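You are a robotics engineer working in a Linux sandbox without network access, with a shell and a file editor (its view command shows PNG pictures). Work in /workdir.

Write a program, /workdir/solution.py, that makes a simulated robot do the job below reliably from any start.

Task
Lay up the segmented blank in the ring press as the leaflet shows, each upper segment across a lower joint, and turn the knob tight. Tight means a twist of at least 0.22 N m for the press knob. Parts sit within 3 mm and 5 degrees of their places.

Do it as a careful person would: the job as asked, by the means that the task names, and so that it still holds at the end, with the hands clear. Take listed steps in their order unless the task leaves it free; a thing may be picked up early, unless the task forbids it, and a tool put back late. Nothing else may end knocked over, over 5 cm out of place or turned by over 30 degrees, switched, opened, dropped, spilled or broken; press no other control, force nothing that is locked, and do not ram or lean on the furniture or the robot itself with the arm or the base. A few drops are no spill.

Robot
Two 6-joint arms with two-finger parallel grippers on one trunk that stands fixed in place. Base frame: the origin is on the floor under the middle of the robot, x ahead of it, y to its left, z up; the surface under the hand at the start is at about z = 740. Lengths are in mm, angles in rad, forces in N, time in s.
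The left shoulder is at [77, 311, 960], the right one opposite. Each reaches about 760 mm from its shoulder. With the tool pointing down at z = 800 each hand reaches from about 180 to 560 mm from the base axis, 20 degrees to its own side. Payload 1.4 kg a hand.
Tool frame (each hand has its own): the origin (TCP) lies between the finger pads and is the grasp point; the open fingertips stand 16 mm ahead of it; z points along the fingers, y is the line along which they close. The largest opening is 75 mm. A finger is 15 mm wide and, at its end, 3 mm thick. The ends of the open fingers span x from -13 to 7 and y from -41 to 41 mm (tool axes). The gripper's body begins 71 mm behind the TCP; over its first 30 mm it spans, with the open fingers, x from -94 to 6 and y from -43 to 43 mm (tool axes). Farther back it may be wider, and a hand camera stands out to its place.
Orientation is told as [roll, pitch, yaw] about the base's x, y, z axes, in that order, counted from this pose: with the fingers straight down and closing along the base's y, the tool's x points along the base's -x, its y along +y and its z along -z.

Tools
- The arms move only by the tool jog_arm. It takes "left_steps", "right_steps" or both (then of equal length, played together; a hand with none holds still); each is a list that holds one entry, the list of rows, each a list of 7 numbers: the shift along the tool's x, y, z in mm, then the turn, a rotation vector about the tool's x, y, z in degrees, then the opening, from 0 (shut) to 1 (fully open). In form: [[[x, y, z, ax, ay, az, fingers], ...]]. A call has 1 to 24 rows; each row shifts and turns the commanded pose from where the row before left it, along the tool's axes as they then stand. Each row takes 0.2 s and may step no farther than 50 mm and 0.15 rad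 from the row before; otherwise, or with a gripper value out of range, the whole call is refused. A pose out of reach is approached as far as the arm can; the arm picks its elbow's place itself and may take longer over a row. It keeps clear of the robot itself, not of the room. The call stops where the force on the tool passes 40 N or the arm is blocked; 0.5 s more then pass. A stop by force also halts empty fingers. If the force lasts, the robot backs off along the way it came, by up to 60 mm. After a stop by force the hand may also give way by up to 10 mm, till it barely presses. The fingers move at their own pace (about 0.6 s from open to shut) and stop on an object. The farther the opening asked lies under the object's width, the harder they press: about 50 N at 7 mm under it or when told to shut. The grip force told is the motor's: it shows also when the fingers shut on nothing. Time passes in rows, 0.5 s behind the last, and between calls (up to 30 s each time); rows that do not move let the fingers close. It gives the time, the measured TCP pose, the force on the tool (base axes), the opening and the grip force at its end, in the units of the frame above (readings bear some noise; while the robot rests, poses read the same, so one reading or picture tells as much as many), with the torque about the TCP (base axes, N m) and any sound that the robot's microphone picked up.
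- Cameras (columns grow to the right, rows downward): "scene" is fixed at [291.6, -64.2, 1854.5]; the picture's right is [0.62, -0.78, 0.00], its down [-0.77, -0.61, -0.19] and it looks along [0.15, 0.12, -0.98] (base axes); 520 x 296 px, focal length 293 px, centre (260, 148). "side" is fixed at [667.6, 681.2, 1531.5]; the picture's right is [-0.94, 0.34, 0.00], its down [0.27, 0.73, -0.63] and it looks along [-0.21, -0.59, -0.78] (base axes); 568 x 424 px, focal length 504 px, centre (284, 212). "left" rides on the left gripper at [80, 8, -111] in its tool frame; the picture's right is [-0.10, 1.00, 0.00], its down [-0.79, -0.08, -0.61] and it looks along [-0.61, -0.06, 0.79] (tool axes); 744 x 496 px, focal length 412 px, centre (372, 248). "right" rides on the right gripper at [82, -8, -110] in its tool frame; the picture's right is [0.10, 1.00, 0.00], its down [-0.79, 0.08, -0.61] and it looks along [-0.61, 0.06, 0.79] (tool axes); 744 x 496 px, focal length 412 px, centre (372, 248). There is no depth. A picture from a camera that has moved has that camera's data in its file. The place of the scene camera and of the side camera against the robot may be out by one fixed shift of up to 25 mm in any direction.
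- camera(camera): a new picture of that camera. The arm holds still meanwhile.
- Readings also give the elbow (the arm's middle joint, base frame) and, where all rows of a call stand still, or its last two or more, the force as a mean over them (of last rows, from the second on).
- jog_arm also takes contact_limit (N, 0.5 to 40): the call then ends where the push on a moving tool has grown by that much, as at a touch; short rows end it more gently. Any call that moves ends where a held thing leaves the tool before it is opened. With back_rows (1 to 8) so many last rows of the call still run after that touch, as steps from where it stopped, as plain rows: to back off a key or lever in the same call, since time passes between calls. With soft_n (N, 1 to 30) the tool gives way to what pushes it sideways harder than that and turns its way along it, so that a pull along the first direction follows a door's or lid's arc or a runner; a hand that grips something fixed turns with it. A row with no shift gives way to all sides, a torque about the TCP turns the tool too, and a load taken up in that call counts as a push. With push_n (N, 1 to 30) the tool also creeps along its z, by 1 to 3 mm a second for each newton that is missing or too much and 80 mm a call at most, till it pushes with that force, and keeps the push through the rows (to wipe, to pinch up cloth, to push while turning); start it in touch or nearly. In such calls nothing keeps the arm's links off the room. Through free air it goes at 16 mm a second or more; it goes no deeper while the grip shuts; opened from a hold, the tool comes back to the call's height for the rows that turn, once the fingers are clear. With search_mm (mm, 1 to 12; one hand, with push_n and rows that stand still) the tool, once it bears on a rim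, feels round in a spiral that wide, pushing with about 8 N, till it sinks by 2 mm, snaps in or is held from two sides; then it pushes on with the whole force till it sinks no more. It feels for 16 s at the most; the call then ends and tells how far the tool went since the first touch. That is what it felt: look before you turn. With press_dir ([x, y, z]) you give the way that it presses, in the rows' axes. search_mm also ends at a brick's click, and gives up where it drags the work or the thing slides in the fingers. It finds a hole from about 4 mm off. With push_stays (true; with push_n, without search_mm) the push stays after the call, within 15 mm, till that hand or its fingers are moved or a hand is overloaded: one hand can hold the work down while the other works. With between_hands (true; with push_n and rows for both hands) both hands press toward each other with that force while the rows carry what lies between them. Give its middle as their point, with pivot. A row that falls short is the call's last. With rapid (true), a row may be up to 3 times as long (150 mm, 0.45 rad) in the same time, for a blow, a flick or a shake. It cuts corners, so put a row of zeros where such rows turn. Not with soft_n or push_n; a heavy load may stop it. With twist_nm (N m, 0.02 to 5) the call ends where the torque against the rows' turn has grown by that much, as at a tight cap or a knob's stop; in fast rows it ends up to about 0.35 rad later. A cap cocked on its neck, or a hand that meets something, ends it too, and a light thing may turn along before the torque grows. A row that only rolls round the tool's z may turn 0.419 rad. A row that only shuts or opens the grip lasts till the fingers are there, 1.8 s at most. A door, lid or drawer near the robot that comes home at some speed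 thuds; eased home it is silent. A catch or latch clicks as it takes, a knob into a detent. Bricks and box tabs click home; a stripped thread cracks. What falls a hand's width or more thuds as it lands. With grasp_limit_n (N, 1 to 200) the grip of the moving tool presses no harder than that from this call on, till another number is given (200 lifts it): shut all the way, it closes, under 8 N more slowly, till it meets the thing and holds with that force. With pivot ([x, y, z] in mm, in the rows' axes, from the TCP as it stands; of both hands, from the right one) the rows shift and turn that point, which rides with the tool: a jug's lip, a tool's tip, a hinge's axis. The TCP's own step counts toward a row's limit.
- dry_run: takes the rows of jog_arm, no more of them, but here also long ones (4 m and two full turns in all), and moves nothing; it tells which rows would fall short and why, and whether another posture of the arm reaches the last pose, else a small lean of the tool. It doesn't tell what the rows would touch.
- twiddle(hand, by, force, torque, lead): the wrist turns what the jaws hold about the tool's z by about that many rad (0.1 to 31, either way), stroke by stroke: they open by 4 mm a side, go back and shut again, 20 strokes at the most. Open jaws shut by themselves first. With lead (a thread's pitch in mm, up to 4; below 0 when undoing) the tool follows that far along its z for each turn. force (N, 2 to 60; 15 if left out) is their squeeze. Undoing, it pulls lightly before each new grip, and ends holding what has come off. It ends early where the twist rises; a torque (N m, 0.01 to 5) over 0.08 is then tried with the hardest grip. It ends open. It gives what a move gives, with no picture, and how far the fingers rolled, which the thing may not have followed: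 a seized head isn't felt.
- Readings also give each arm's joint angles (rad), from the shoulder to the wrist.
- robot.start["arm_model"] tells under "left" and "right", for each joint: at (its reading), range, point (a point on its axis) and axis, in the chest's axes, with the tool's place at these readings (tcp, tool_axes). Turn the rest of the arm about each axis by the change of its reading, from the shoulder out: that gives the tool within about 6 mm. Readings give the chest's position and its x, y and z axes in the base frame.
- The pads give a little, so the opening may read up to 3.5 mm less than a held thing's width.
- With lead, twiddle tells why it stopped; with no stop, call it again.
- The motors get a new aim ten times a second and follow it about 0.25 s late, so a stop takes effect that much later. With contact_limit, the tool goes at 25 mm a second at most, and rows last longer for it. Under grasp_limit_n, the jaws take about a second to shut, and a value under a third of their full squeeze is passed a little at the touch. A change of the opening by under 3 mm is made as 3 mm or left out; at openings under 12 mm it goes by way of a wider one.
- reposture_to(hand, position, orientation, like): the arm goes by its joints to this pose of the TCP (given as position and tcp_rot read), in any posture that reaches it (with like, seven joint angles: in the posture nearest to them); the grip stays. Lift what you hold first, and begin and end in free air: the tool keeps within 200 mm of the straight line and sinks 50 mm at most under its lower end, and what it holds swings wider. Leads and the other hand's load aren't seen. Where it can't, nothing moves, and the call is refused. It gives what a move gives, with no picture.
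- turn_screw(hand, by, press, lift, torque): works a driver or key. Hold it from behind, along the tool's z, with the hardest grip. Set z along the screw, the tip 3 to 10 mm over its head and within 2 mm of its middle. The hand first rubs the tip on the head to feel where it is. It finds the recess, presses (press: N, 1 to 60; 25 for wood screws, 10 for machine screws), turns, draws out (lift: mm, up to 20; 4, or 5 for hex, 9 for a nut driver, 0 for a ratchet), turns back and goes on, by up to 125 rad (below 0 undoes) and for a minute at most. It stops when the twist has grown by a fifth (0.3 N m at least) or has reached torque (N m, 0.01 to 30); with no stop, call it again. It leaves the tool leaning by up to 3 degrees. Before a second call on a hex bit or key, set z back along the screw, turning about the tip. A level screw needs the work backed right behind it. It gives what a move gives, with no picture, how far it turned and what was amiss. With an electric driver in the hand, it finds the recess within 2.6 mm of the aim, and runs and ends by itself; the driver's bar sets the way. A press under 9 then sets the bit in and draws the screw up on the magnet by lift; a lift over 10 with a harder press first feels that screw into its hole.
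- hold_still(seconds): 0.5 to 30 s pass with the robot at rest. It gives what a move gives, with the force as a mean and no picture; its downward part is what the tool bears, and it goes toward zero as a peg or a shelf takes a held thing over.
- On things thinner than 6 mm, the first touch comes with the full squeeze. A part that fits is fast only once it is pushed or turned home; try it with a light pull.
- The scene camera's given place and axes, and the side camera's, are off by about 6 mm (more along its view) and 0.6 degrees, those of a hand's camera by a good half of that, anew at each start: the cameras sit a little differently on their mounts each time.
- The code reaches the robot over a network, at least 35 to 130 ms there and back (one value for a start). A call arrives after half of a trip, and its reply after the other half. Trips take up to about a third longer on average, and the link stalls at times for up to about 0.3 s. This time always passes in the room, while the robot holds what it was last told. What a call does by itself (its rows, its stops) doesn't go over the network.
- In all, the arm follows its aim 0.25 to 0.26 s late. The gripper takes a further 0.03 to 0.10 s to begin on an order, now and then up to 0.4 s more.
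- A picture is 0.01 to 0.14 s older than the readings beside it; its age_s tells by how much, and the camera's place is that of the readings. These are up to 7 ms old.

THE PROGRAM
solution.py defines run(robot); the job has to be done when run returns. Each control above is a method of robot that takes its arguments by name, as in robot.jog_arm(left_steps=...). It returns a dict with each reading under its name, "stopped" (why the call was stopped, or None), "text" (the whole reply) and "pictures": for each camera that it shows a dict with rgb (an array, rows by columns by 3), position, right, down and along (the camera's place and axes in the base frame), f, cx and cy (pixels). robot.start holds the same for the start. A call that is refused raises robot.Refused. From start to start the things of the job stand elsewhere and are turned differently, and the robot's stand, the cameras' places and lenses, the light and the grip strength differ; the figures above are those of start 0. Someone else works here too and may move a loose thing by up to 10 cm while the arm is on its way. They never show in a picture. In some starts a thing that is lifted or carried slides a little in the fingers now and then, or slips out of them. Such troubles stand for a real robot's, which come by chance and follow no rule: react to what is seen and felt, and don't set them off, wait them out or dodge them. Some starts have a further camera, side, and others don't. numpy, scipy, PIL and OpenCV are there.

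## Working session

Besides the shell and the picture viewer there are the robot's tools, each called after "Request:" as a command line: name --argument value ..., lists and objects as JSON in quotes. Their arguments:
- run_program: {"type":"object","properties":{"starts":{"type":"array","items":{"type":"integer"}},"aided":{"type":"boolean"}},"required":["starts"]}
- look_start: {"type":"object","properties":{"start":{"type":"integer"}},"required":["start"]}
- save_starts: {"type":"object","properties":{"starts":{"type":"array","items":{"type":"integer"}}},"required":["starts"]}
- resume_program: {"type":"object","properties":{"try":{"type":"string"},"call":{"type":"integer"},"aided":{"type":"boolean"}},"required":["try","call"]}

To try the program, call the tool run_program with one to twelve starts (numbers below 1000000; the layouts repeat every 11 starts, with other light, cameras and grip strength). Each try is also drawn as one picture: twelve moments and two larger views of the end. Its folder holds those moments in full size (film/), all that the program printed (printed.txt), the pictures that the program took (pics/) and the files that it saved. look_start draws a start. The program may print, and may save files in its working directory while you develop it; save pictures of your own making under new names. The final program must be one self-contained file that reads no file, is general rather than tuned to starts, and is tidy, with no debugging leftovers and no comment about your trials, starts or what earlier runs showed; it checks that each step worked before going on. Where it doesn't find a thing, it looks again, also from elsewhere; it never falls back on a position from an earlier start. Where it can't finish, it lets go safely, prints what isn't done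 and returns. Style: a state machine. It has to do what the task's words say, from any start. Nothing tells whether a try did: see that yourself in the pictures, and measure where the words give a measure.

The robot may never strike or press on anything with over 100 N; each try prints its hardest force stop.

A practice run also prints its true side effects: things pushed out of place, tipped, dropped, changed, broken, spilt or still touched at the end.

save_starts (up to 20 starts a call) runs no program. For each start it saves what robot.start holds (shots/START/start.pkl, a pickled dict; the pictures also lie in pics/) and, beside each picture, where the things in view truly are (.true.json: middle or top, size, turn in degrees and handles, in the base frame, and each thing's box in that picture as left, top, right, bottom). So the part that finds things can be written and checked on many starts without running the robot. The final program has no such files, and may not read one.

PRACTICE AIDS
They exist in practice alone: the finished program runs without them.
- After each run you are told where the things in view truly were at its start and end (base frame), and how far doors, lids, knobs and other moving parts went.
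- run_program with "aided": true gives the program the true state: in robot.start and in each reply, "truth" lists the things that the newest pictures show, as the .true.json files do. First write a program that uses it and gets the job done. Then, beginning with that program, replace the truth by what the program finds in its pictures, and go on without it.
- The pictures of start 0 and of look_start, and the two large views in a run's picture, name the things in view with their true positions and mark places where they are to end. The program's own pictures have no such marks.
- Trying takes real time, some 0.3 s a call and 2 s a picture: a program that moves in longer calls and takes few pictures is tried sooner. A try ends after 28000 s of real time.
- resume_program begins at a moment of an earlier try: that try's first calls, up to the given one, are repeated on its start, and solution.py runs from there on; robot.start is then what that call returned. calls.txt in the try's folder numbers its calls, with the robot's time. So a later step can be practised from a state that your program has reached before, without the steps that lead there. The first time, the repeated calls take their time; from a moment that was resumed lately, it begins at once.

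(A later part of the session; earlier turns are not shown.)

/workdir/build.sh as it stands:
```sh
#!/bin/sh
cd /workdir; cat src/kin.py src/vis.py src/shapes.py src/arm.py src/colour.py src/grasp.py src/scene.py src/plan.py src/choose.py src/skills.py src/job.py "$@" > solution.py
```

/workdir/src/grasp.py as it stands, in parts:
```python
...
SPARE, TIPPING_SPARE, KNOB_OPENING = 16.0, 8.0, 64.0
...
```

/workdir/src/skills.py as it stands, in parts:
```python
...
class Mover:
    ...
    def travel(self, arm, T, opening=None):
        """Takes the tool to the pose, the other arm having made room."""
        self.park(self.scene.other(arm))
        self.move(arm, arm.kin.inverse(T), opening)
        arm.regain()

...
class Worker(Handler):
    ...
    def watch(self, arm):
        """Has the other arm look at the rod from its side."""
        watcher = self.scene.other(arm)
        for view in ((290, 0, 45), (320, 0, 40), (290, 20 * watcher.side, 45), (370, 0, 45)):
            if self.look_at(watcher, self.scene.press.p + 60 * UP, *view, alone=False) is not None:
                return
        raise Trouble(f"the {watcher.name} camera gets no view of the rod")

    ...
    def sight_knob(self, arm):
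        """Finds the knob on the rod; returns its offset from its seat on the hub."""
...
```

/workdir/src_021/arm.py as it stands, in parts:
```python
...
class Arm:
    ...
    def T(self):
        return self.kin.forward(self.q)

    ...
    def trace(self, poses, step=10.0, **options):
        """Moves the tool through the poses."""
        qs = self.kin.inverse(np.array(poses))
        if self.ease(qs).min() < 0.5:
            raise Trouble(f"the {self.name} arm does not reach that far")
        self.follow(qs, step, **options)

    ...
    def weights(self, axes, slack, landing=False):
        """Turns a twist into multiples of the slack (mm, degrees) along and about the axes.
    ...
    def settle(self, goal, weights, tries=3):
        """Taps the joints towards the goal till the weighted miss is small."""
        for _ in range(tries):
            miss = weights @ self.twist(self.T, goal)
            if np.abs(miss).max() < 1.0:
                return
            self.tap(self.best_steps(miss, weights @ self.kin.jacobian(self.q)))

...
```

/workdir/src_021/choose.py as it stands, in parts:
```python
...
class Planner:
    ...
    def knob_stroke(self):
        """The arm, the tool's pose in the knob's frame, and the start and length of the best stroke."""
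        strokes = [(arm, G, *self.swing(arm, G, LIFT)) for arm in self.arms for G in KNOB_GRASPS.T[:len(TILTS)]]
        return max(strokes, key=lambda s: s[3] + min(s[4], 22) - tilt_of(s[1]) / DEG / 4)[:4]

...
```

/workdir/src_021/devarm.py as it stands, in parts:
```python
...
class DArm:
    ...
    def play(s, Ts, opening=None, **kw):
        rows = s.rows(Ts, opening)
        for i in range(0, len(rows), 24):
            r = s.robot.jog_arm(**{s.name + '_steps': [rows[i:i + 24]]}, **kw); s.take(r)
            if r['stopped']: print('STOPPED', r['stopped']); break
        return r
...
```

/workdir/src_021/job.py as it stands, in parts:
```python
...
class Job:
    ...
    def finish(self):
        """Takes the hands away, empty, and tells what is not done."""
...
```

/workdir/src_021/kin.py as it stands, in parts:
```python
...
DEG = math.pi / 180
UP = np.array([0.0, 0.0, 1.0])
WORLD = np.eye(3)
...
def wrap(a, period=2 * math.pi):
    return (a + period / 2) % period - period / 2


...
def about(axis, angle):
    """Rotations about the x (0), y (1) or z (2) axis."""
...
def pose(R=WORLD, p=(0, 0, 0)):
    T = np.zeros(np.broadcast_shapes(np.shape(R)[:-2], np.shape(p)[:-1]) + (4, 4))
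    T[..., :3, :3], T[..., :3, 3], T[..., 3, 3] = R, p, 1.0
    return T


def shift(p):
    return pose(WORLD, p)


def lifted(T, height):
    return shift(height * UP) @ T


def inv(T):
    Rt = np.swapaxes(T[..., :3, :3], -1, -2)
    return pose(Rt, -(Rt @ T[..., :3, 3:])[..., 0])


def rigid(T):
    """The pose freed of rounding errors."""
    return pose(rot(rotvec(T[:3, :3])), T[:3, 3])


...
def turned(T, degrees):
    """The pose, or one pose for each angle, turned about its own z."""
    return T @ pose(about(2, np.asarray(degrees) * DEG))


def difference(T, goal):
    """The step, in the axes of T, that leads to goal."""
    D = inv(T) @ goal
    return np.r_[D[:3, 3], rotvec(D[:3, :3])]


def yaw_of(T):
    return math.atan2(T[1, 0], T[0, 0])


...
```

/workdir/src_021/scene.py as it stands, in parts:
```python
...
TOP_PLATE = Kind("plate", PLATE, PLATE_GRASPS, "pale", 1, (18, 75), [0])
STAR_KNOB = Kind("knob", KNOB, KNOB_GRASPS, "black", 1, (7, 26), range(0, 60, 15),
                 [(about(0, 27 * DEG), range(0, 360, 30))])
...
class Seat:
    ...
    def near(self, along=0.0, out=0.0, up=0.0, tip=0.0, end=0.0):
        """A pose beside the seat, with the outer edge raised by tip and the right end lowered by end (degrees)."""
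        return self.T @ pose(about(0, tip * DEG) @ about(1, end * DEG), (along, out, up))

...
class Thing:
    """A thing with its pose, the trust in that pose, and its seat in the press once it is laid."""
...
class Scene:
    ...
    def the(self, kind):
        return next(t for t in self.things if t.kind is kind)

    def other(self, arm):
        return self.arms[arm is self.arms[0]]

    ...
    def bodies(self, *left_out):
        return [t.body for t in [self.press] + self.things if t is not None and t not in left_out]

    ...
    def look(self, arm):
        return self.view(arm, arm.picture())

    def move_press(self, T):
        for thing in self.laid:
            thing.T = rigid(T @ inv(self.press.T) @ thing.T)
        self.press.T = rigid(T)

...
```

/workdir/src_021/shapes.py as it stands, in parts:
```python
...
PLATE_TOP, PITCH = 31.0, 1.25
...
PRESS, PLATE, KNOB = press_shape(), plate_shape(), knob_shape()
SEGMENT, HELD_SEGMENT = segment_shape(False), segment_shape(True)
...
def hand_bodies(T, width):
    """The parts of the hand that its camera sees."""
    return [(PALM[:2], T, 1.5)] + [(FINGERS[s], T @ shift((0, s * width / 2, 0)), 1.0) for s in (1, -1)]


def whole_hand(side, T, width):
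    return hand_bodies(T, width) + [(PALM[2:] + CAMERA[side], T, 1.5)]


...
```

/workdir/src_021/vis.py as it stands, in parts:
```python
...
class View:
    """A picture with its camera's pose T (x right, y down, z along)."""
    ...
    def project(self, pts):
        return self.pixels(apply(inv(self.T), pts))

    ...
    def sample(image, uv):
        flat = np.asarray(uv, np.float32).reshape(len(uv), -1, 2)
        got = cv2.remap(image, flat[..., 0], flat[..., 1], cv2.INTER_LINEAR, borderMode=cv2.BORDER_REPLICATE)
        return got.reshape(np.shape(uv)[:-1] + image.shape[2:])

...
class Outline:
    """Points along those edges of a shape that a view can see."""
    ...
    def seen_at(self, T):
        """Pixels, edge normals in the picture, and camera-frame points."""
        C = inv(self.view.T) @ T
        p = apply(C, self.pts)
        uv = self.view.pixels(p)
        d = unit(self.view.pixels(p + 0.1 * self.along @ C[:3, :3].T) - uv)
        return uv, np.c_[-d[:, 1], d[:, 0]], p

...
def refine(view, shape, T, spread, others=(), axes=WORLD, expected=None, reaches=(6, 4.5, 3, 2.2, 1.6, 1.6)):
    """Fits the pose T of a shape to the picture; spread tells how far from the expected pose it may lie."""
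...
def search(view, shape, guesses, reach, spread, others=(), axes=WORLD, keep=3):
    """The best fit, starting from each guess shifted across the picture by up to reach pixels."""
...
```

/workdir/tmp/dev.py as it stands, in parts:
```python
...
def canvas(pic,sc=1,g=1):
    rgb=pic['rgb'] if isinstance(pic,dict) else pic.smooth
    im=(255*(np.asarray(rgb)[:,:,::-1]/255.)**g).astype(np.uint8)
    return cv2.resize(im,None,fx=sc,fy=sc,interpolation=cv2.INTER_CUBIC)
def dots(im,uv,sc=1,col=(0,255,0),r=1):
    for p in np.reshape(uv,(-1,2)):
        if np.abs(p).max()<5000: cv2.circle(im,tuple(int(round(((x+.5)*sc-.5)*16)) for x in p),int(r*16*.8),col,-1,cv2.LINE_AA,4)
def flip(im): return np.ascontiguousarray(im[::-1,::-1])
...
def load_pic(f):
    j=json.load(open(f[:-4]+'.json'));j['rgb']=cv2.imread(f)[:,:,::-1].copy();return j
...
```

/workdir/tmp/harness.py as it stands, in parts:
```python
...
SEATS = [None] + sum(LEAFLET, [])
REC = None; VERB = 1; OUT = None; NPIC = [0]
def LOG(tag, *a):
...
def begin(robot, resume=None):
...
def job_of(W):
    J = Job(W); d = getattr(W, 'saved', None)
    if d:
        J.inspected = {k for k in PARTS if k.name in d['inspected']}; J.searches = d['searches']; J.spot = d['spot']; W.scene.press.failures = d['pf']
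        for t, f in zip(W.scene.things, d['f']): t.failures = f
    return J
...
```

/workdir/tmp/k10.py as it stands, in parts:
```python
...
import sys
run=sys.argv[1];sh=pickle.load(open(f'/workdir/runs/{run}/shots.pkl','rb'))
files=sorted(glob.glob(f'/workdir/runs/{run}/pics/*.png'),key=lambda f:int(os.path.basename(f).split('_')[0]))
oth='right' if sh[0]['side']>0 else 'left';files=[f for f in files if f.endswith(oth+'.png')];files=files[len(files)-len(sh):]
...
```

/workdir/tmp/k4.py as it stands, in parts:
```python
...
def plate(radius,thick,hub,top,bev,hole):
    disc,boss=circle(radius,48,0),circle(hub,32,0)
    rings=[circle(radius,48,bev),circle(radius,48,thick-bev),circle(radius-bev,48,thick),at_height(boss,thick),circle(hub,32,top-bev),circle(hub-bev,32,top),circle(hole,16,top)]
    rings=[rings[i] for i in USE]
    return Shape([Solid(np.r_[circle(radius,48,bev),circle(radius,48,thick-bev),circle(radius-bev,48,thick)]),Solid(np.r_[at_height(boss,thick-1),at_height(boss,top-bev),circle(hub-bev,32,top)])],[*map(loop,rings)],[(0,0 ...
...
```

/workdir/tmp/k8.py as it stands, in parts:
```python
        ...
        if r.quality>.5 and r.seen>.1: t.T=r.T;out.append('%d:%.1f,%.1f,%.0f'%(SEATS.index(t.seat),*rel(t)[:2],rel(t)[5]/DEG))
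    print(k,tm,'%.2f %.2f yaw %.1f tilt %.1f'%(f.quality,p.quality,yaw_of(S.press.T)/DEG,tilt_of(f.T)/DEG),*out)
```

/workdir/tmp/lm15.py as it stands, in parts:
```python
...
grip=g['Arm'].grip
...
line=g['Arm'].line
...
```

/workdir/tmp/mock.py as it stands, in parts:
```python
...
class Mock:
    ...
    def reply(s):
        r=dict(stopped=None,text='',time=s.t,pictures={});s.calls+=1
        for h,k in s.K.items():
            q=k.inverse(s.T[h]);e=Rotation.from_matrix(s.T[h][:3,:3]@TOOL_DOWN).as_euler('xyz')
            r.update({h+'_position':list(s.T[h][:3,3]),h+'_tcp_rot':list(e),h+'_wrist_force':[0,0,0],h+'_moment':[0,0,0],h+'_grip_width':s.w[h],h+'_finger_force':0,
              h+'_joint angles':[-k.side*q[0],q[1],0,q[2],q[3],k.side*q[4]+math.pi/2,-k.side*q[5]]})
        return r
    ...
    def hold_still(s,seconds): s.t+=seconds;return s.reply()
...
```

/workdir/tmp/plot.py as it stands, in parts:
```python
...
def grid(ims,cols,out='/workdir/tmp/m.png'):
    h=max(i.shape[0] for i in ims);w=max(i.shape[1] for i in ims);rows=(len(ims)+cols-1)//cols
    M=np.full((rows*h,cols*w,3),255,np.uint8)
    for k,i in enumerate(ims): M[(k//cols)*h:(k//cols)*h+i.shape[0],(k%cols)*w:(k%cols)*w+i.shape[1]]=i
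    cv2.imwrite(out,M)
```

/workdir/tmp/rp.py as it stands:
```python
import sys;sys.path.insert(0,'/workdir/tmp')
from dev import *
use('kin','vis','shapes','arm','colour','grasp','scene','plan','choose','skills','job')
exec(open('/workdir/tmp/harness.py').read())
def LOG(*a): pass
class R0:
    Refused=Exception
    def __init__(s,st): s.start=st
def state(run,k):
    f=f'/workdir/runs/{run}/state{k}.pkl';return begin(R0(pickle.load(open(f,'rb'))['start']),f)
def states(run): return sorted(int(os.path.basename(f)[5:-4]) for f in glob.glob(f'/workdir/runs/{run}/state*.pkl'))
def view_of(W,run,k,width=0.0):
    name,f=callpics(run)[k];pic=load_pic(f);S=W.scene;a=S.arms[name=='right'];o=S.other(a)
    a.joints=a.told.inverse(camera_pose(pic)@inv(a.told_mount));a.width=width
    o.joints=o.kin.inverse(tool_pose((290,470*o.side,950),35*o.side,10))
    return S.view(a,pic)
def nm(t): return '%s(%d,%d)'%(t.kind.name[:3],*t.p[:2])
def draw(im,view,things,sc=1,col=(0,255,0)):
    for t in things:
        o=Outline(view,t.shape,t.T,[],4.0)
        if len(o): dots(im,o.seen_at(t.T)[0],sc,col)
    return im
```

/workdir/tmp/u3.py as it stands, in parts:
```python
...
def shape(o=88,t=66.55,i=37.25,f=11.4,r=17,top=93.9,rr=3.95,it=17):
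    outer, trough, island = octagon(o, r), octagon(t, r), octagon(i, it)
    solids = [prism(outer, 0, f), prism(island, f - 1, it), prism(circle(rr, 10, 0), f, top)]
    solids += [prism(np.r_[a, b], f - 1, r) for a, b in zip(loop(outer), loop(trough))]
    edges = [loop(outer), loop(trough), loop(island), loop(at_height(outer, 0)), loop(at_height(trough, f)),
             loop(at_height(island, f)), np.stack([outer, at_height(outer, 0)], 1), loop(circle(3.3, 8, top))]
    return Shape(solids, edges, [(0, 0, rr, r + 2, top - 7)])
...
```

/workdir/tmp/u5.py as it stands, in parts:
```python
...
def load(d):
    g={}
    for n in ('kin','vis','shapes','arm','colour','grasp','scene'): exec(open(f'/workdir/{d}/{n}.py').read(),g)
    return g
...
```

View /workdir/tmp/m.png

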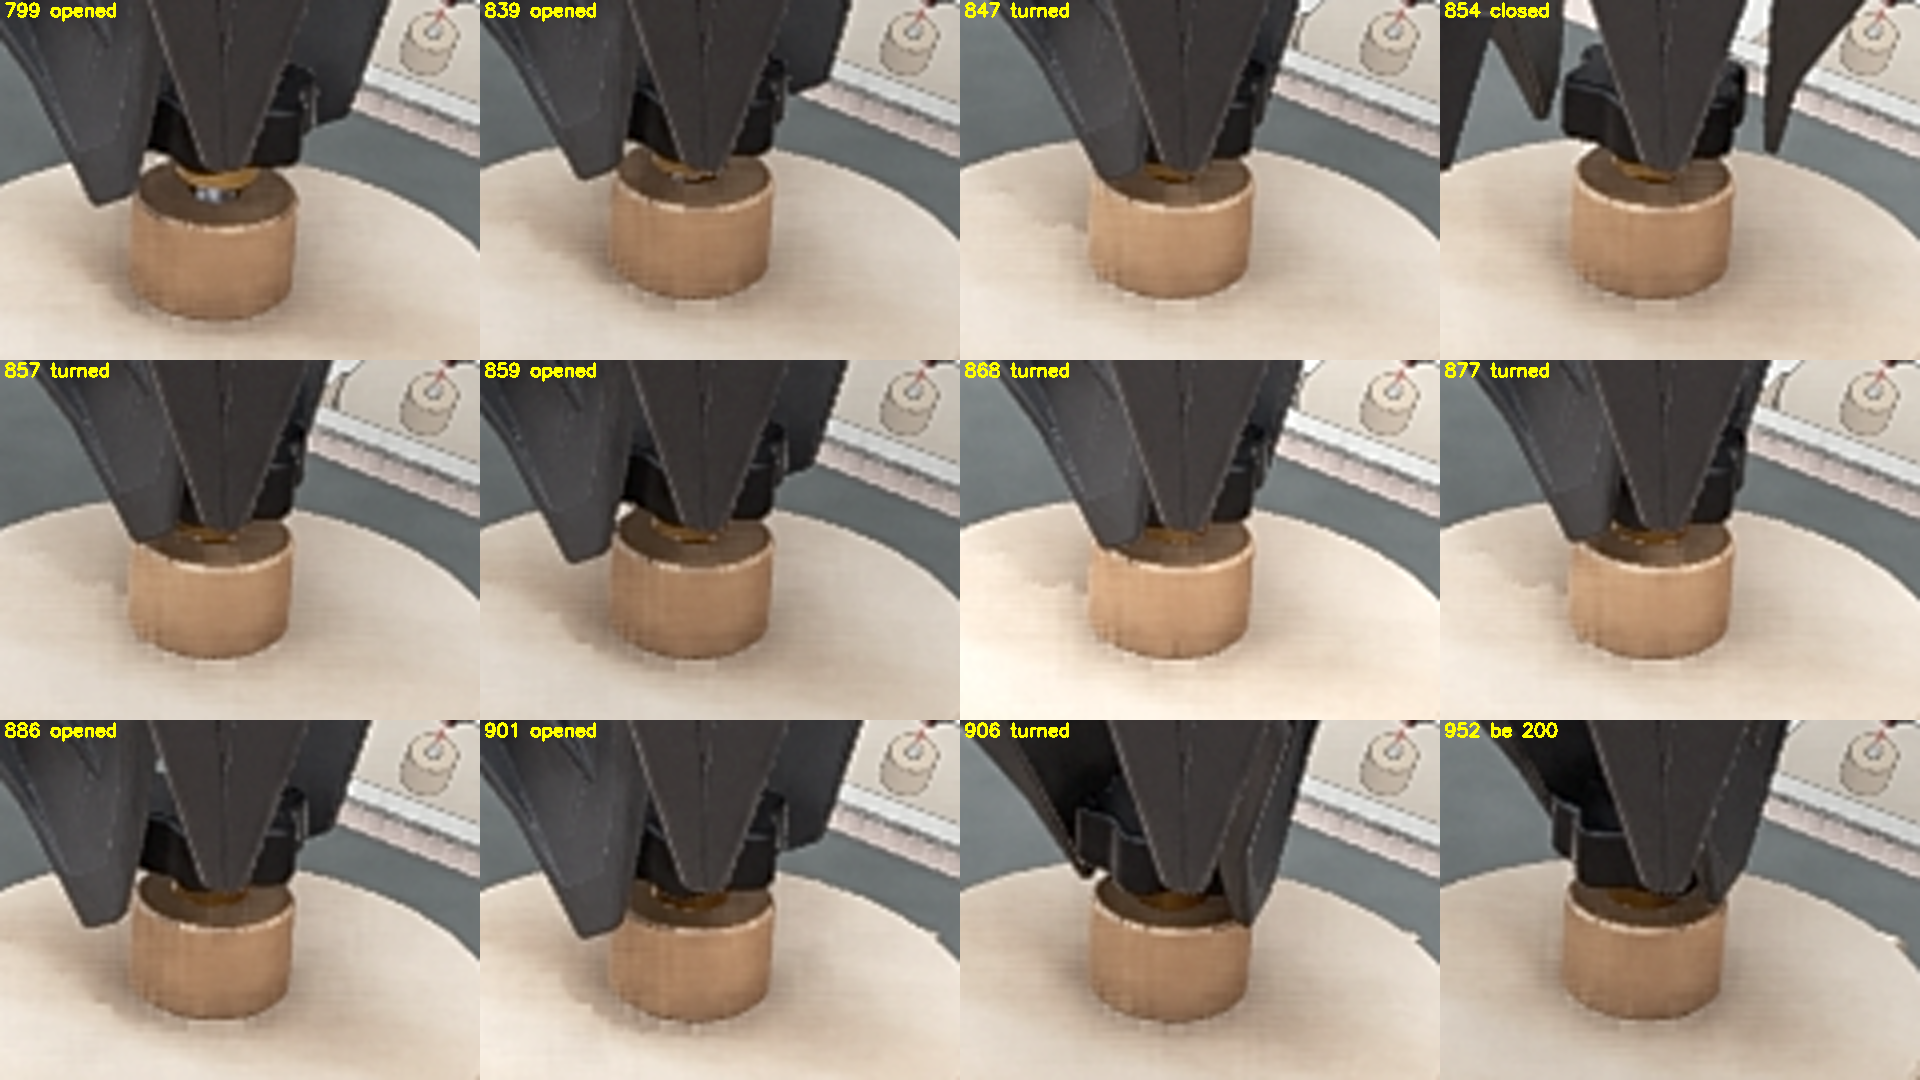

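```bash
cd /workdir/tmp && for s in 28 25; do echo == $s; grep -E "STROKE " ../runs/021_start$s/log.txt | sed -E 's/^\[([0-9]+) [0-9]+s\] STROKE \[ *(-?[0-9.]+) +(-?[0-9.]+) +(-?[0-9.]+)[^]]*\] -?[0-9]+ [0-9.]+ (-?[0-9]+) (\[[^]]*\]).*/\1 h\4 d\5 \6/' | tr '\n' ';' ; echo; python3 k8.py 021_start$s 2 | cut -c1-150; done
```

```text
== 28
729 h10. d120 [ 0.3 -0.2 -1.1];735 h9.9 d25 [-1.3  0.3  0.1];741 h9.9 d27 [-1.1  1.  -0.5];748 h9.9 d27 [-0.9  0.9  0.3];756 h9.8 d28 [-0.7  0.6 -0.4];765 h9.6 d78 [ 0.6  0.9 -0.5];772 h9.1 d33 [0.1 2.  0.1];779 h9.4 d4 [-0.2  0.1  0.3];786 h9.3 d2 [-0.3  0.4  0.1];794 h9.3 d2 [-0.1  0.2  0.1];803 h9.1 d2 [-0.1  0.3  0.1];811 h9.4 d29 [-0.1  1.3 -0.2];817 h9.2 d114 [ 1.1  4.4 -1. ];824 h8.8 d121 [ 0.8  1.6 -1.1];831 h8.3 d122 [ 0.6  0.6 -1.2];837 h8. d122 [ 1.2  2.4 -0.9];843 h7.4 d120 [ 0.3  0.9 -0.9];850 h7.1 d120 [ 0.3  0.8 -0.9];857 h6.6 d121 [-0.   0.3 -0.8];863 h6.2 d120 [-0.5  0.2 -0.7];869 h5.8 d120 [-0.4  0.2 -1.1];875 h5.4 d120 [-0.6  0.5 -1. ];881 h4.9 d120 [-0.6 -0.1 -1. ];886 h4.4 d119 [ 1.1  1.9 -1.1];893 h4.2 d1 [0.  0.5 0.4];898 h4.3 d1 [-0.2  0.   0.1];903 h4.2 d1 [0.2 0.4 0. ];908 h4.2 d1 [-0.2  0.6  0.1];913 h4.1 d1 [-0.9 -0.2  0.1];918 h4.1 d11 [0.6 1.3 0. ];924 h4.3 d8 [ 0.6  0.8 -0.2];931 h4.3 d1 [-0.5 -0.3  0.2];938 h4.3 d1 [-0.4  0.6 -0.3];945 h4.4 d2 [-1.1 -0.   0.1];952 h4.4 d1 [-0.9  0.2 -0.2];959 h4.4 d1 [-0.3  0.1  0.1];
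state [(9, [0.1, 0.4]), (10, [0.2, 0.8]), (11, [0.3, 1.3]), (12, [-0.8, -0.2]), (13, [-1.8, 0.3]), (14, [0.3, 0.7]), (15, [0.6, 0.7]), (16, [-0.9, 0.9
678 1082 0.76 0.82 yaw 0.3 tilt 0.3 10:-0.0,1.2,-0 11:0.9,1.4,-1 13:-1.6,1.1,1 14:0.1,1.2,2
692 1107 0.75 0.61 yaw 1.3 tilt 0.1
700 1118 0.76 0.41 yaw 1.5 tilt 0.1
708 1128 0.75 0.39 yaw 1.5 tilt 0.1
714 1136 0.73 0.59 yaw -0.2 tilt 0.1 15:0.4,0.2,1
718 1146 0.71 0.67 yaw -0.4 tilt 0.2 11:0.5,1.2,-1
726 1159 0.76 0.75 yaw -0.5 tilt 0.1 15:0.6,0.2,1
738 1183 0.77 0.75 yaw -1.9 tilt 0.1 14:0.6,1.9,-3
751 1210 0.76 0.76 yaw -2.3 tilt 0.1 14:0.6,2.6,-4 15:1.1,-0.1,1
768 1247 0.79 0.75 yaw -2.4 tilt 0.1 14:0.6,2.1,-4
782 1272 0.76 0.76 yaw -2.6 tilt 0.1 14:0.3,2.4,-4
797 1300 0.77 0.77 yaw -2.6 tilt 0.1 14:0.3,2.7,-5 15:1.4,-0.2,0
814 1335 0.77 0.75 yaw -3.0 tilt 0.2 14:0.2,2.7,-5 15:1.3,-0.2,0
827 1368 0.78 0.77 yaw -5.2 tilt 0.1 14:0.5,1.8,-3 15:1.4,-0.2,0
840 1399 0.76 0.76 yaw -8.1 tilt 0.1 14:0.7,0.6,-1
853 1431 0.76 0.79 yaw -9.2 tilt 0.1 14:0.7,0.1,0
866 1464 0.75 0.83 yaw -11.6 tilt 0.0 14:0.7,0.5,-0
878 1496 0.73 0.82 yaw -12.4 tilt 0.1 14:0.7,1.1,-1
889 1530 0.75 0.82 yaw -14.8 tilt 0.1 14:-0.0,2.0,-0
901 1543 0.73 0.80 yaw -15.5 tilt 0.1 14:-0.0,1.9,-0
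911 1554 0.75 0.77 yaw -16.0 tilt 0.1 14:-0.0,1.7,-0
921 1570 0.71 0.82 yaw -16.7 tilt 0.1
934 1591 0.74 0.80 yaw -17.2 tilt 0.1 14:-0.0,1.7,-0
948 1614 0.75 0.81 yaw -18.2 tilt 0.1 14:-0.0,1.7,-0
== 25
933 h11. d120 [ 1.5  2.3 -0.3];939 h10.5 d119 [ 0.5  1.3 -0.6];945 h10.1 d120 [-0.2  1.1 -0.7];951 h9.7 d120 [-0.6  0.3 -0.4];958 h9.2 d121 [-0.3  0.6 -0.7];964 h8.8 d121 [-0.8  0.5 -0.3];970 h8.5 d120 [-0.2  0.4 -0.4];975 h8.1 d121 [-0.5  0.2 -0.5];980 h7.6 d119 [-1.2  0.1 -0.7];986 h7.1 d120 [-0.1 -0.7 -0.6];991 h6.7 d120 [-1.4 -1.  -0. ];997 h6.2 d120 [-0.8 -0.4 -0.7];1003 h5.9 d121 [-1.2 -0.3 -0.4];1009 h5.5 d119 [-0.5  0.  -0.6];1014 h5. d101 [-1.9  0.5 -0.2];1021 h4.8 d1 [ 0.3  0.7 -0.1];1029 h4.8 d5 [0.1 0.3 0.1];1036 h5. d28 [-0.7  0.4  0.1];1042 h4.8 d4 [-0.7 -0.5 -0. ];1048 h4.8 d1 [-0.1 -0.1  0.1];1054 h4.7 d4 [-1.1  1.2 -0.1];1060 h4.8 d27 [ 0.5  2.4 -0.3];1067 h4.9 d2 [ 0.5  1.8 -0.2];1074 h4.9 d0 [-0.   0.8  0.3];1080 h4.8 d0 [-0.5  0.1  0.1];1086 h4.9 d1 [-0.6  0.6  0.2];1092 h4.8 d1 [-1.   1.5  0. ];1099 h4.8 d1 [-0.1  0.   0.1];1105 h4.7 d1 [-0.7  0.6  0. ];1111 h4.8 d1 [-0.2  0.9  0.1];1116 h4.7 d1 [0.2 1.  0. ];1121 h4.7 d0 [-0.1  0.6  0. ];1126 h4.8 d0 [ 0.   0.8 -0.1];1132 h4.7 d1 [-0.4  0.3 -0. ];1138 h4.8 d0 [-0.2  0.8  0.1];1143 h4.7 d1 [-0.2  0.8 -0. ];
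state [(9, [0.5, 1.3]), (10, [0.6, -0.5]), (11, [-0.4, 1.0]), (12, [-1.1, 0.4]), (13, [-0.5, -2.1]), (14, [0.5, -0.1]), (15, [-2.0, -0.4]), (16, [0.3,
746 1155 0.79 0.76 yaw 24.1 tilt 0.2 9:0.3,2.3,1 10:0.2,1.2,-1 11:-0.5,1.0,0 14:0.3,0.4,1
760 1182 0.78 0.78 yaw 23.7 tilt 0.2
764 1186 0.75 0.76 yaw 23.9 tilt 0.1
768 1193 0.77 0.79 yaw 24.9 tilt 0.1
777 1214 0.78 0.78 yaw 24.3 tilt 0.2 15:-1.8,-1.3,0
785 1221 0.79 0.80 yaw 24.4 tilt 0.2 15:-1.8,-1.4,0
793 1227 0.79 0.79 yaw 24.5 tilt 0.2 15:-1.9,-1.2,-0
797 1234 0.77 0.77 yaw 22.9 tilt 0.1 11:0.5,0.9,-0 13:-0.4,-0.1,-1
804 1253 0.76 0.77 yaw 25.0 tilt 0.1
809 1259 0.77 0.78 yaw 25.3 tilt 0.1 15:-1.9,-0.4,1
813 1266 0.77 0.84 yaw 25.6 tilt 0.1 11:-0.1,0.7,-0
822 1287 0.76 0.78 yaw 25.4 tilt 0.1
827 1294 0.74 0.79 yaw 25.3 tilt 0.1 15:-1.9,0.2,0
831 1301 0.79 0.83 yaw 25.6 tilt 0.1
839 1320 0.74 0.79 yaw 25.3 tilt 0.1 15:-1.1,0.1,0
843 1328 0.78 0.82 yaw 25.5 tilt 0.1 11:-0.4,0.5,-0
883 1405 0.77 0.87 yaw 25.2 tilt 0.2
887 1409 0.77 0.76 yaw 25.5 tilt 0.2
891 1416 0.78 0.82 yaw 25.7 tilt 0.1
898 1435 0.77 0.84 yaw 25.3 tilt 0.2
904 1442 0.80 0.77 yaw 26.7 tilt 0.4 15:-2.5,-0.4,-2
912 1451 0.78 0.77 yaw 26.7 tilt 0.2 15:-2.6,1.0,0
918 1458 0.77 0.75 yaw 26.8 tilt 0.1 15:-2.9,0.8,-0
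922 1467 0.75 0.78 yaw 26.6 tilt 0.1 11:-0.3,-0.1,0
930 1480 0.79 0.79 yaw 26.3 tilt 0.0 15:-2.7,1.0,0
942 1510 0.76 0.82 yaw 25.0 tilt 0.1 15:-2.9,1.2,0
954 1542 0.77 0.81 yaw 24.6 tilt 0.1 15:-3.1,1.1,0
967 1574 0.76 0.82 yaw 23.9 tilt 0.1 15:-3.3,1.0,0
978 1603 0.75 0.83 yaw 23.7 tilt 0.1 15:-3.4,0.9,0
989 1634 0.74 0.78 yaw 23.4 tilt 0.0 15:-3.8,2.3,-0
1000 1668 0.73 0.76 yaw 22.9 tilt 0.1 15:-4.9,5.0,-0
1012 1702 0.73 0.78 yaw 22.3 tilt 0.0 15:-5.5,6.9,-0
1024 1729 0.73 0.78 yaw 21.4 tilt 0.0 15:-5.3,7.1,-0
1039 1765 0.71 0.79 yaw 20.6 tilt 0.0 15:-5.5,6.9,0
1051 1783 0.73 0.78 yaw 20.5 tilt 0.1 15:-5.6,7.0,-0
1063 1811 0.76 0.79 yaw 7.0 tilt 0.1 15:-5.3,7.2,0
1077 1834 0.75 0.81 yaw 4.3 tilt 0.1 15:-5.1,7.3,-0
1089 1848 0.73 0.84 yaw 3.2 tilt 0.1 15:-5.2,7.3,-0
1102 1865 0.72 0.83 yaw 2.0 tilt 0.1 15:-5.3,7.4,-0
1114 1879 0.71 0.82 yaw 0.5 tilt 0.1 15:-5.3,7.4,-0
1124 1891 0.73 0.83 yaw -0.4 tilt 0.1 15:-5.3,7.4,-0
1135 1904 0.71 0.84 yaw -1.5 tilt 0.2 15:-5.3,7.4,-0
```

```bash
cd /workdir && cat > tmp/k11.py <<'EOF'
from rp import *
import sys
run=sys.argv[1];sh=pickle.load(open(f'/workdir/runs/{run}/shots.pkl','rb'))
W=state(run,max(k for k in states(run) if k<sh[0]['n']));S=W.scene;plate=S.the(TOP_PLATE);knob=S.the(STAR_KNOB)
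files=sorted(glob.glob(f'/workdir/runs/{run}/pics/*.png'),key=lambda f:int(os.path.basename(f).split('_')[0]))
oth='right' if sh[0]['side']>0 else 'left';files=[f for f in files if f.endswith(oth+'.png')];files=files[len(files)-len(sh):]
ims=[];want=sys.argv[2].split(',')
np.set_printoptions(precision=2)
for i,(s,f) in enumerate(zip(sh,files)):
    pic=load_pic(f);v=View(pic,s['cam'],whole_hand(s['side'],s['T'],s['width'])+hand_bodies(s['oT'],s['ow']))
    if not('opened' in s['tag'] and 'stroke' in s['tag'] or str(s['n']) in want): continue
    p=search(v,PRESS,list(turned(S.press.T,(0,-3,-8))),10,(5,5,3,1.5,1.5,5),S.bodies(S.press));S.move_press(p.T)
    r=search(v,PLATE,[plate.T],4,(2,2,1,1,1,.1),[knob.body]);d=difference(S.press.T@plate.seat.T@pose(about(2,yaw_of(r.T)-yaw_of(S.press.T))),r.T);w=r.T[:3,3]-(S.press.T@plate.seat.T)[:3,3]
    print(s['n'],s['tag'],'%.2f'%r.quality,w,((r.T-S.press.T)[:2,2]/DEG))
    if str(s['n']) in want:
        g=np.mgrid[-75:75:.4,-75:75:.4].transpose(1,2,0);pts=np.concatenate([-g,np.full(g.shape[:2]+(1,),9.)],-1)+r.T[:3,3]
        im=View.sample(v.smooth,v.project(pts)).mean(-1);im=im-cv2.GaussianBlur(im,(0,0),12);im=cv2.GaussianBlur(im,(0,0),1.5)
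        im=cv2.cvtColor(np.clip(128+im*25,0,255).astype('uint8'),cv2.COLOR_GRAY2BGR);cv2.putText(im,str(s['n']),(4,16),0,.6,(0,255,255),2);ims.append(im)
grid(ims,4)
EOF
cd tmp && python3 k11.py 023_start28 839,849,859,870,879,886,893,901
```

```text
771 stroke 6 36 opened 0.81 [ 1.05  0.98 -0.85] [-0.07 -0.17]
780 stroke 6 36 opened 0.80 [ 1.03  0.95 -0.79] [-0.09 -0.17]
789 stroke 6 36 opened 0.81 [ 1.05  0.93 -0.78] [-0.09 -0.23]
799 stroke 6 36 opened 0.81 [ 1.03  0.96 -0.77] [-0.1  -0.21]
809 stroke 200 36 opened 0.86 [ 1.41  0.62 -0.81] [-0.1  -0.26]
819 stroke 200 36 opened 0.86 [ 1.41  0.47 -0.81] [-0.09 -0.22]
829 stroke 200 36 opened 0.84 [ 1.44  0.4  -0.86] [-0.08 -0.24]
839 stroke 200 36 opened 0.84 [ 1.41  0.33 -0.79] [-0.13 -0.16]
849 stroke 6 18 opened 0.86 [ 1.45  0.33 -0.74] [-0.09 -0.21]
859 stroke 6 18 opened 0.85 [ 1.45  0.32 -0.75] [-0.08 -0.25]
870 stroke 6 18 opened 0.83 [ 1.45  0.31 -0.78] [-0.07 -0.25]
879 stroke 6 18 opened 0.83 [ 1.37  0.25 -0.7 ] [-0.06 -0.23]
886 stroke 12 36 opened 0.83 [ 1.32  0.3  -0.71] [-0.07 -0.23]
893 stroke 12 36 opened 0.83 [ 1.23  0.19 -0.65] [-0.08 -0.19]
901 stroke 12 36 opened 0.81 [ 1.22  0.16 -0.68] [-0.03 -0.26]
908 stroke 12 36 opened 0.80 [ 1.3   0.18 -0.85] [ 0.08 -0.21]
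```

View /workdir/tmp/m.png

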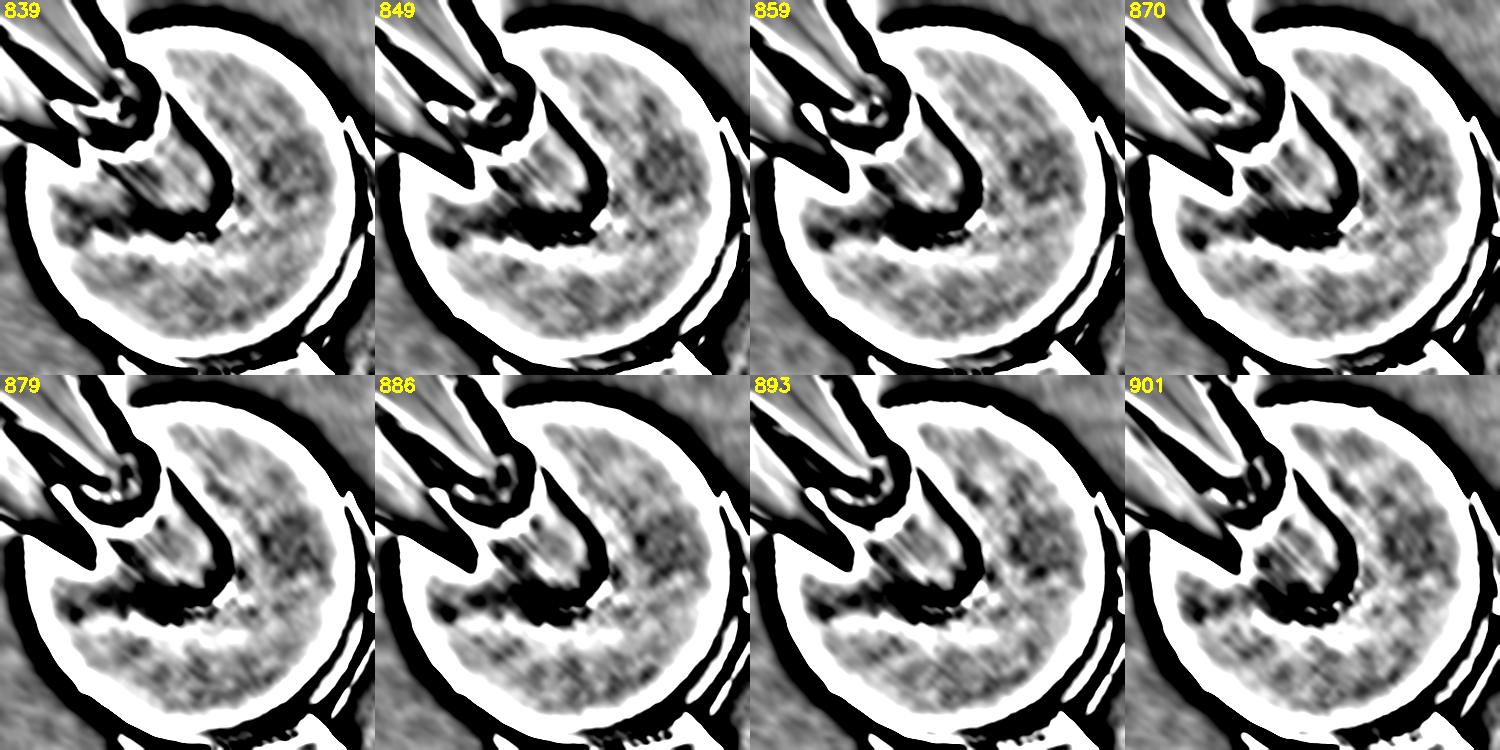

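```bash
cd /workdir && cat > tmp/k12.py <<'EOF'
from rp import *
import sys
run=sys.argv[1];sh=pickle.load(open(f'/workdir/runs/{run}/shots.pkl','rb'))
W=state(run,max(k for k in states(run) if k<sh[0]['n']));S=W.scene;plate=S.the(TOP_PLATE);knob=S.the(STAR_KNOB)
files=sorted(glob.glob(f'/workdir/runs/{run}/pics/*.png'),key=lambda f:int(os.path.basename(f).split('_')[0]))
oth='right' if sh[0]['side']>0 else 'left';files=[f for f in files if f.endswith(oth+'.png')];files=files[len(files)-len(sh):]
ims=[];want=sys.argv[2].split(',')
np.set_printoptions(precision=2)
for i,(s,f) in enumerate(zip(sh,files)):
    pic=load_pic(f);v=View(pic,s['cam'],whole_hand(s['side'],s['T'],s['width'])+hand_bodies(s['oT'],s['ow']))
    if not('opened' in s['tag'] and 'stroke' in s['tag'] or str(s['n']) in want): continue
    p=search(v,PRESS,list(turned(S.press.T,(0,-3,-8))),10,(5,5,3,1.5,1.5,5),S.bodies(S.press));S.move_press(p.T)
    r=search(v,PLATE,[plate.T],4,(2,2,1,1,1,.1),[knob.body])
    fits=[refine(v,KNOB,S.press.T@turned(knob.seat.near(up=u),y),(.1,.1,3,.1,.1,15),[(PLATE.solids,r.T,0)]) for u in (-2,0,2,4,6) for y in (0,15,30,45)]
    k=max(fits,key=lambda f:f.quality)
    print(s['n'],s['tag'],'%.2f %.2f'%(k.quality,k.seen),'knob z',(inv(S.press.T)@k.T)[:3,3],'hub top %.2f'%((inv(S.press.T)@r.T)[2,3]+31))
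    if str(s['n']) in want:
        im=canvas(pic,6,.7);t=Thing(STAR_KNOB,k.T);o=Outline(v,KNOB,k.T,[],2.);dots(im,o.seen_at(k.T)[0],6,(0,255,0));im=flip(im)[265*6:325*6,345*6:420*6];cv2.putText(im,str(s['n']),(4,16),0,.6,(0,255,255),2);ims.append(im)
grid(ims,4)
EOF
cd tmp && python3 k12.py 023_start28 708,804,834,844,854,865,874,921
```

```text
708 begin 0.65 0.39 knob z [ 0.01 -0.01 91.6 ] hub top 85.77
771 stroke 6 36 opened 0.67 0.23 knob z [-0.01 -0.01 91.35] hub top 85.88
780 stroke 6 36 opened 0.72 0.23 knob z [ 0.   -0.   91.15] hub top 85.92
789 stroke 6 36 opened 0.67 0.26 knob z [-0.01 -0.01 90.9 ] hub top 85.93
799 stroke 6 36 opened 0.64 0.26 knob z [-0.   -0.01 90.77] hub top 85.95
804 stroke 200 36 closed 0.66 0.30 knob z [-0.    0.   90.76] hub top 85.96
809 stroke 200 36 opened 0.58 0.28 knob z [-0.   -0.01 87.84] hub top 85.89
819 stroke 200 36 opened 0.52 0.26 knob z [-0.01 -0.02 87.39] hub top 85.90
829 stroke 200 36 opened 0.54 0.20 knob z [-0.   -0.01 86.74] hub top 85.85
834 stroke 200 36 closed 0.63 0.20 knob z [-0.01 -0.01 89.13] hub top 85.95
839 stroke 200 36 opened 0.30 0.36 knob z [ 0.02  0.01 80.58] hub top 85.91
844 stroke 6 18 closed 0.69 0.32 knob z [ 0.01 -0.01 88.68] hub top 85.90
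849 stroke 6 18 opened 0.00 0.00 knob z [ 0.   0.  84.7] hub top 85.96
854 stroke 6 18 closed 0.70 0.34 knob z [ 0.02 -0.   88.55] hub top 85.90
859 stroke 6 18 opened 0.33 0.18 knob z [ 0.    0.   83.48] hub top 85.97
865 stroke 6 18 closed 0.66 0.33 knob z [-0.   -0.01 87.8 ] hub top 85.89
870 stroke 6 18 opened 0.63 0.19 knob z [-0.  -0.  87.3] hub top 85.92
874 stroke 6 18 closed 0.68 0.33 knob z [ 0.01 -0.01 87.57] hub top 85.81
879 stroke 6 18 opened 0.61 0.20 knob z [-0.    0.   87.26] hub top 85.99
886 stroke 12 36 opened 0.67 0.24 knob z [-0.01 -0.01 86.68] hub top 85.99
893 stroke 12 36 opened 0.60 0.24 knob z [-0.01 -0.01 86.64] hub top 86.07
901 stroke 12 36 opened 0.55 0.21 knob z [ 0.  -0.  86.5] hub top 86.03
908 stroke 12 36 opened 0.71 0.38 knob z [ 0.01 -0.   86.22] hub top 85.87
921 probe 0 0.73 0.35 knob z [ 0.   -0.   86.22] hub top 85.87
```

View /workdir/tmp/m.png

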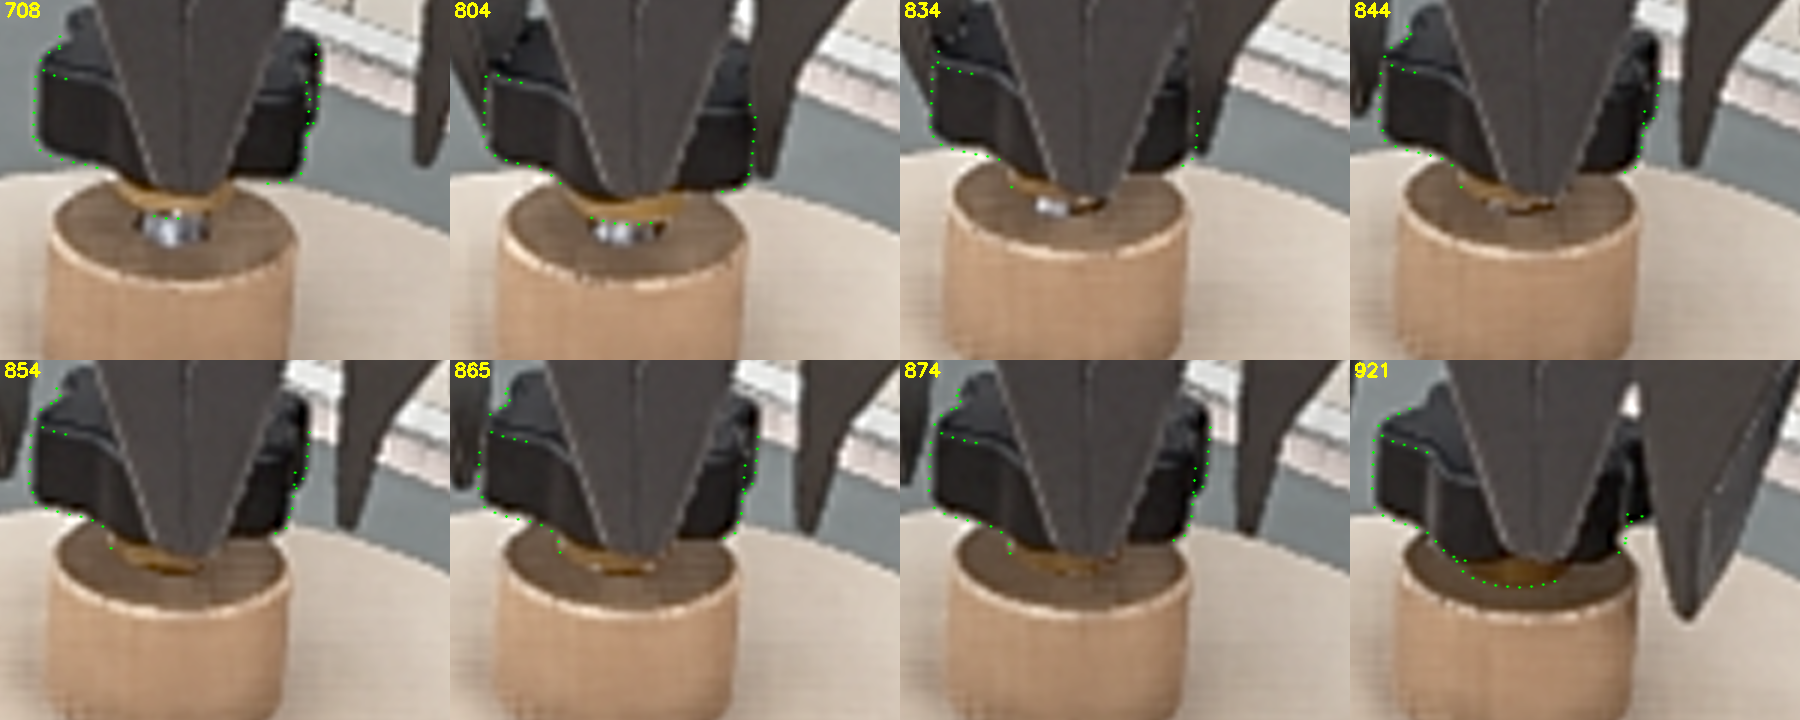

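```bash
cd /workdir && cat > tmp/bed.py <<'EOF'


class Bed:
    def __init__(s, robot):
        s.W = W = begin(robot, '/workdir/runs/021_start28/state678.pkl'); s.J = J = job_of(W); s.S = S = W.scene
        s.knob, s.plate = S.the(STAR_KNOB), S.the(TOP_PLATE)
        s.knob.T = lifted(s.knob.T, -2.3); s.plate.T = lifted(s.plate.T, -2)
        state = J.choose
        while state != J.tighten: LOG('state', state.__name__); state = state()
        s.arm, s.G, s.start, s.length = J.planner.knob_stroke(); s.other = S.other(s.arm)
        W.travel(s.arm, s.tool(s.start, 25), KNOB_OPENING); W.sight_knob(s.arm); s.arm.line(s.tool(s.start))
        s.ups = sorted([t for t in S.laid if t.seat.layer == 1], key=lambda t: SEATS.index(t.seat))
        s.rel = {t: inv(S.press.T) @ t.T for t in s.ups}; s.P = None
    def tool(s, turn, up=0.0): return pose(about(2, yaw_of(s.S.press.T) + turn * DEG), s.knob.p + up * UP) @ s.G
    def snap(s, tag, eye=None):
        S = s.S; v = S.look(eye or s.other); keep = S.press.T
        p = search(v, PRESS, list(turned(S.press.T if s.P is None else s.P, (0, -3, -8))), 14, (5, 5, 3, 1.5, 1.5, 5), S.bodies(S.press))
        s.P = p.T; S.move_press(p.T); out = []
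        for t in s.ups: t.T = p.T @ s.rel[t]
        for t in s.ups:
            ax = (p.T @ t.seat.T)[:3, :3]
            r = max((refine(v, SEGMENT, t.T @ shift((0, d, 0)), (1, 2, .1, .1, .1, 2), S.bodies(t), ax, reaches=(4, 3, 2.2, 1.6)) for d in (0, 1.5, 3)), key=lambda f: f.quality)
            if r.quality > .5 and r.seen > .1:
                t.T = r.T; s.rel[t] = rigid(inv(p.T) @ r.T); out.append('%d:%.1f,%.1f' % (SEATS.index(t.seat), *difference(p.T @ t.seat.T, r.T)[:2]))
        LOG('SNAP', tag, p.quality, p.T[:2, 3], yaw_of(p.T) / DEG, *out)
        S.move_press(pose(about(2, yaw_of(p.T)), keep[:3, 3]))
    def aim(s, up=0.0):
        a = s.arm; offset = s.W.sight_knob(a); turn = s.start - (s.start + 12 - offset[5] / DEG) % 60 + 12
        if abs(turn - s.start) > 14 or abs((s.tool(turn, up) - a.T)[2, 3]) > 4: a.line(s.tool(turn, up))
        a.settle(s.tool(turn, up), a.weights(WORLD, (2, 2, 1.5, 4, 4, 5)), 2)
        s.turn, s.up = turn, up; return offset
    def close(s, limit, rows=3): s.arm.play([s.arm.q] * rows, 0.0, grasp_limit_n=limit)
    def spin(s, degrees, drift, step=36, **options):
        a, knob = s.arm, s.knob; before = knob.T; stopped = False
        shares = np.linspace(0, 1, int(abs(degrees) / 8) + 2)[1:]; T0 = a.T
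        poses = pose(about(2, -shares * degrees * DEG), knob.p + np.outer(shares, drift)) @ shift(-knob.p) @ T0
        try: a.trace(poses, step, **options)
        except Stopped as e: LOG('STOP', e); stopped = True
        T = rigid(a.T @ inv(T0) @ before); done, moved = -wrap(yaw_of(T) - yaw_of(before)) / DEG, (T - before)[:3, 3]
        knob.T = pose(about(2, yaw_of(T)), before[:3, 3] - done * PITCH / 360 * UP); s.turn -= done
        LOG('SPIN', degrees, round(done), moved, a.width, REC.reply[a.name + '_wrist_force'], a.moment * 100)
        return stopped
    def back(s):
        s.arm.grip(KNOB_OPENING); s.arm.trace([s.tool(t, s.up) for t in np.linspace(s.turn, s.start, 12)[1:]], 48)
EOF
cat > tmp/e16.py <<'EOF'


def run(robot):
    B = Bed(robot); a = B.arm; Z = np.zeros(3)
    B.W.watch(a); B.snap('begin')
    for n in range(14):
        offset = B.aim(4.0); LOG('HEIGHT', offset)
        if offset[2] < 0.0 or n > 11: break
        B.close(8); B.spin(120, 2 * UP); B.back()
        if n > 6: B.snap('high light')
    B.close(12, 8); B.snap('gripped'); REC.hold_still(seconds=10); B.snap('held 10 s')
    for name, drift, step in (('plain', 0, 36), ('pull', 8, 36), ('push', -12, 36), ('fast', 0, 49), ('slow', 0, 14)):
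        a.play([a.q] * 3, 0.0, grasp_limit_n=200 if drift else 12)
        B.spin(110, drift * UP, step); B.snap(name + ' cw'); B.spin(-110, drift * UP, step); B.snap(name + ' ccw')
        B.back(); B.aim(4.0); B.close(12, 8)
    a.grip(KNOB_OPENING); B.J.finish()
EOF
./build.sh tmp/harness.py tmp/bed.py tmp/e16.py && python3 tmp/lm15.py 15 2>&1 | tail -3; grep -E "SNAP|SPIN" /tmp/mock/x/log.txt | tail -2 | cut -c1-150
```

```text
Not done: the work took too many steps. Not laid: nothing. The knob is not known to be tight.
68 27 181.79999999999995
[763 164s] SPIN -110 -110 [-0.  0. -0.] 0.00 [0, 0, 0] [0 0 0]
[764 164s] SNAP slow ccw 0.90 [505.2  55.5] 0.31 9:0.1,0.4 10:0.2,0.8 11:0.3,1.3 12:-0.8,-0.2 13:-1.8,0.3 14:0.3,0.7 15:0.6,0.7 16:-0.9,0.9
```

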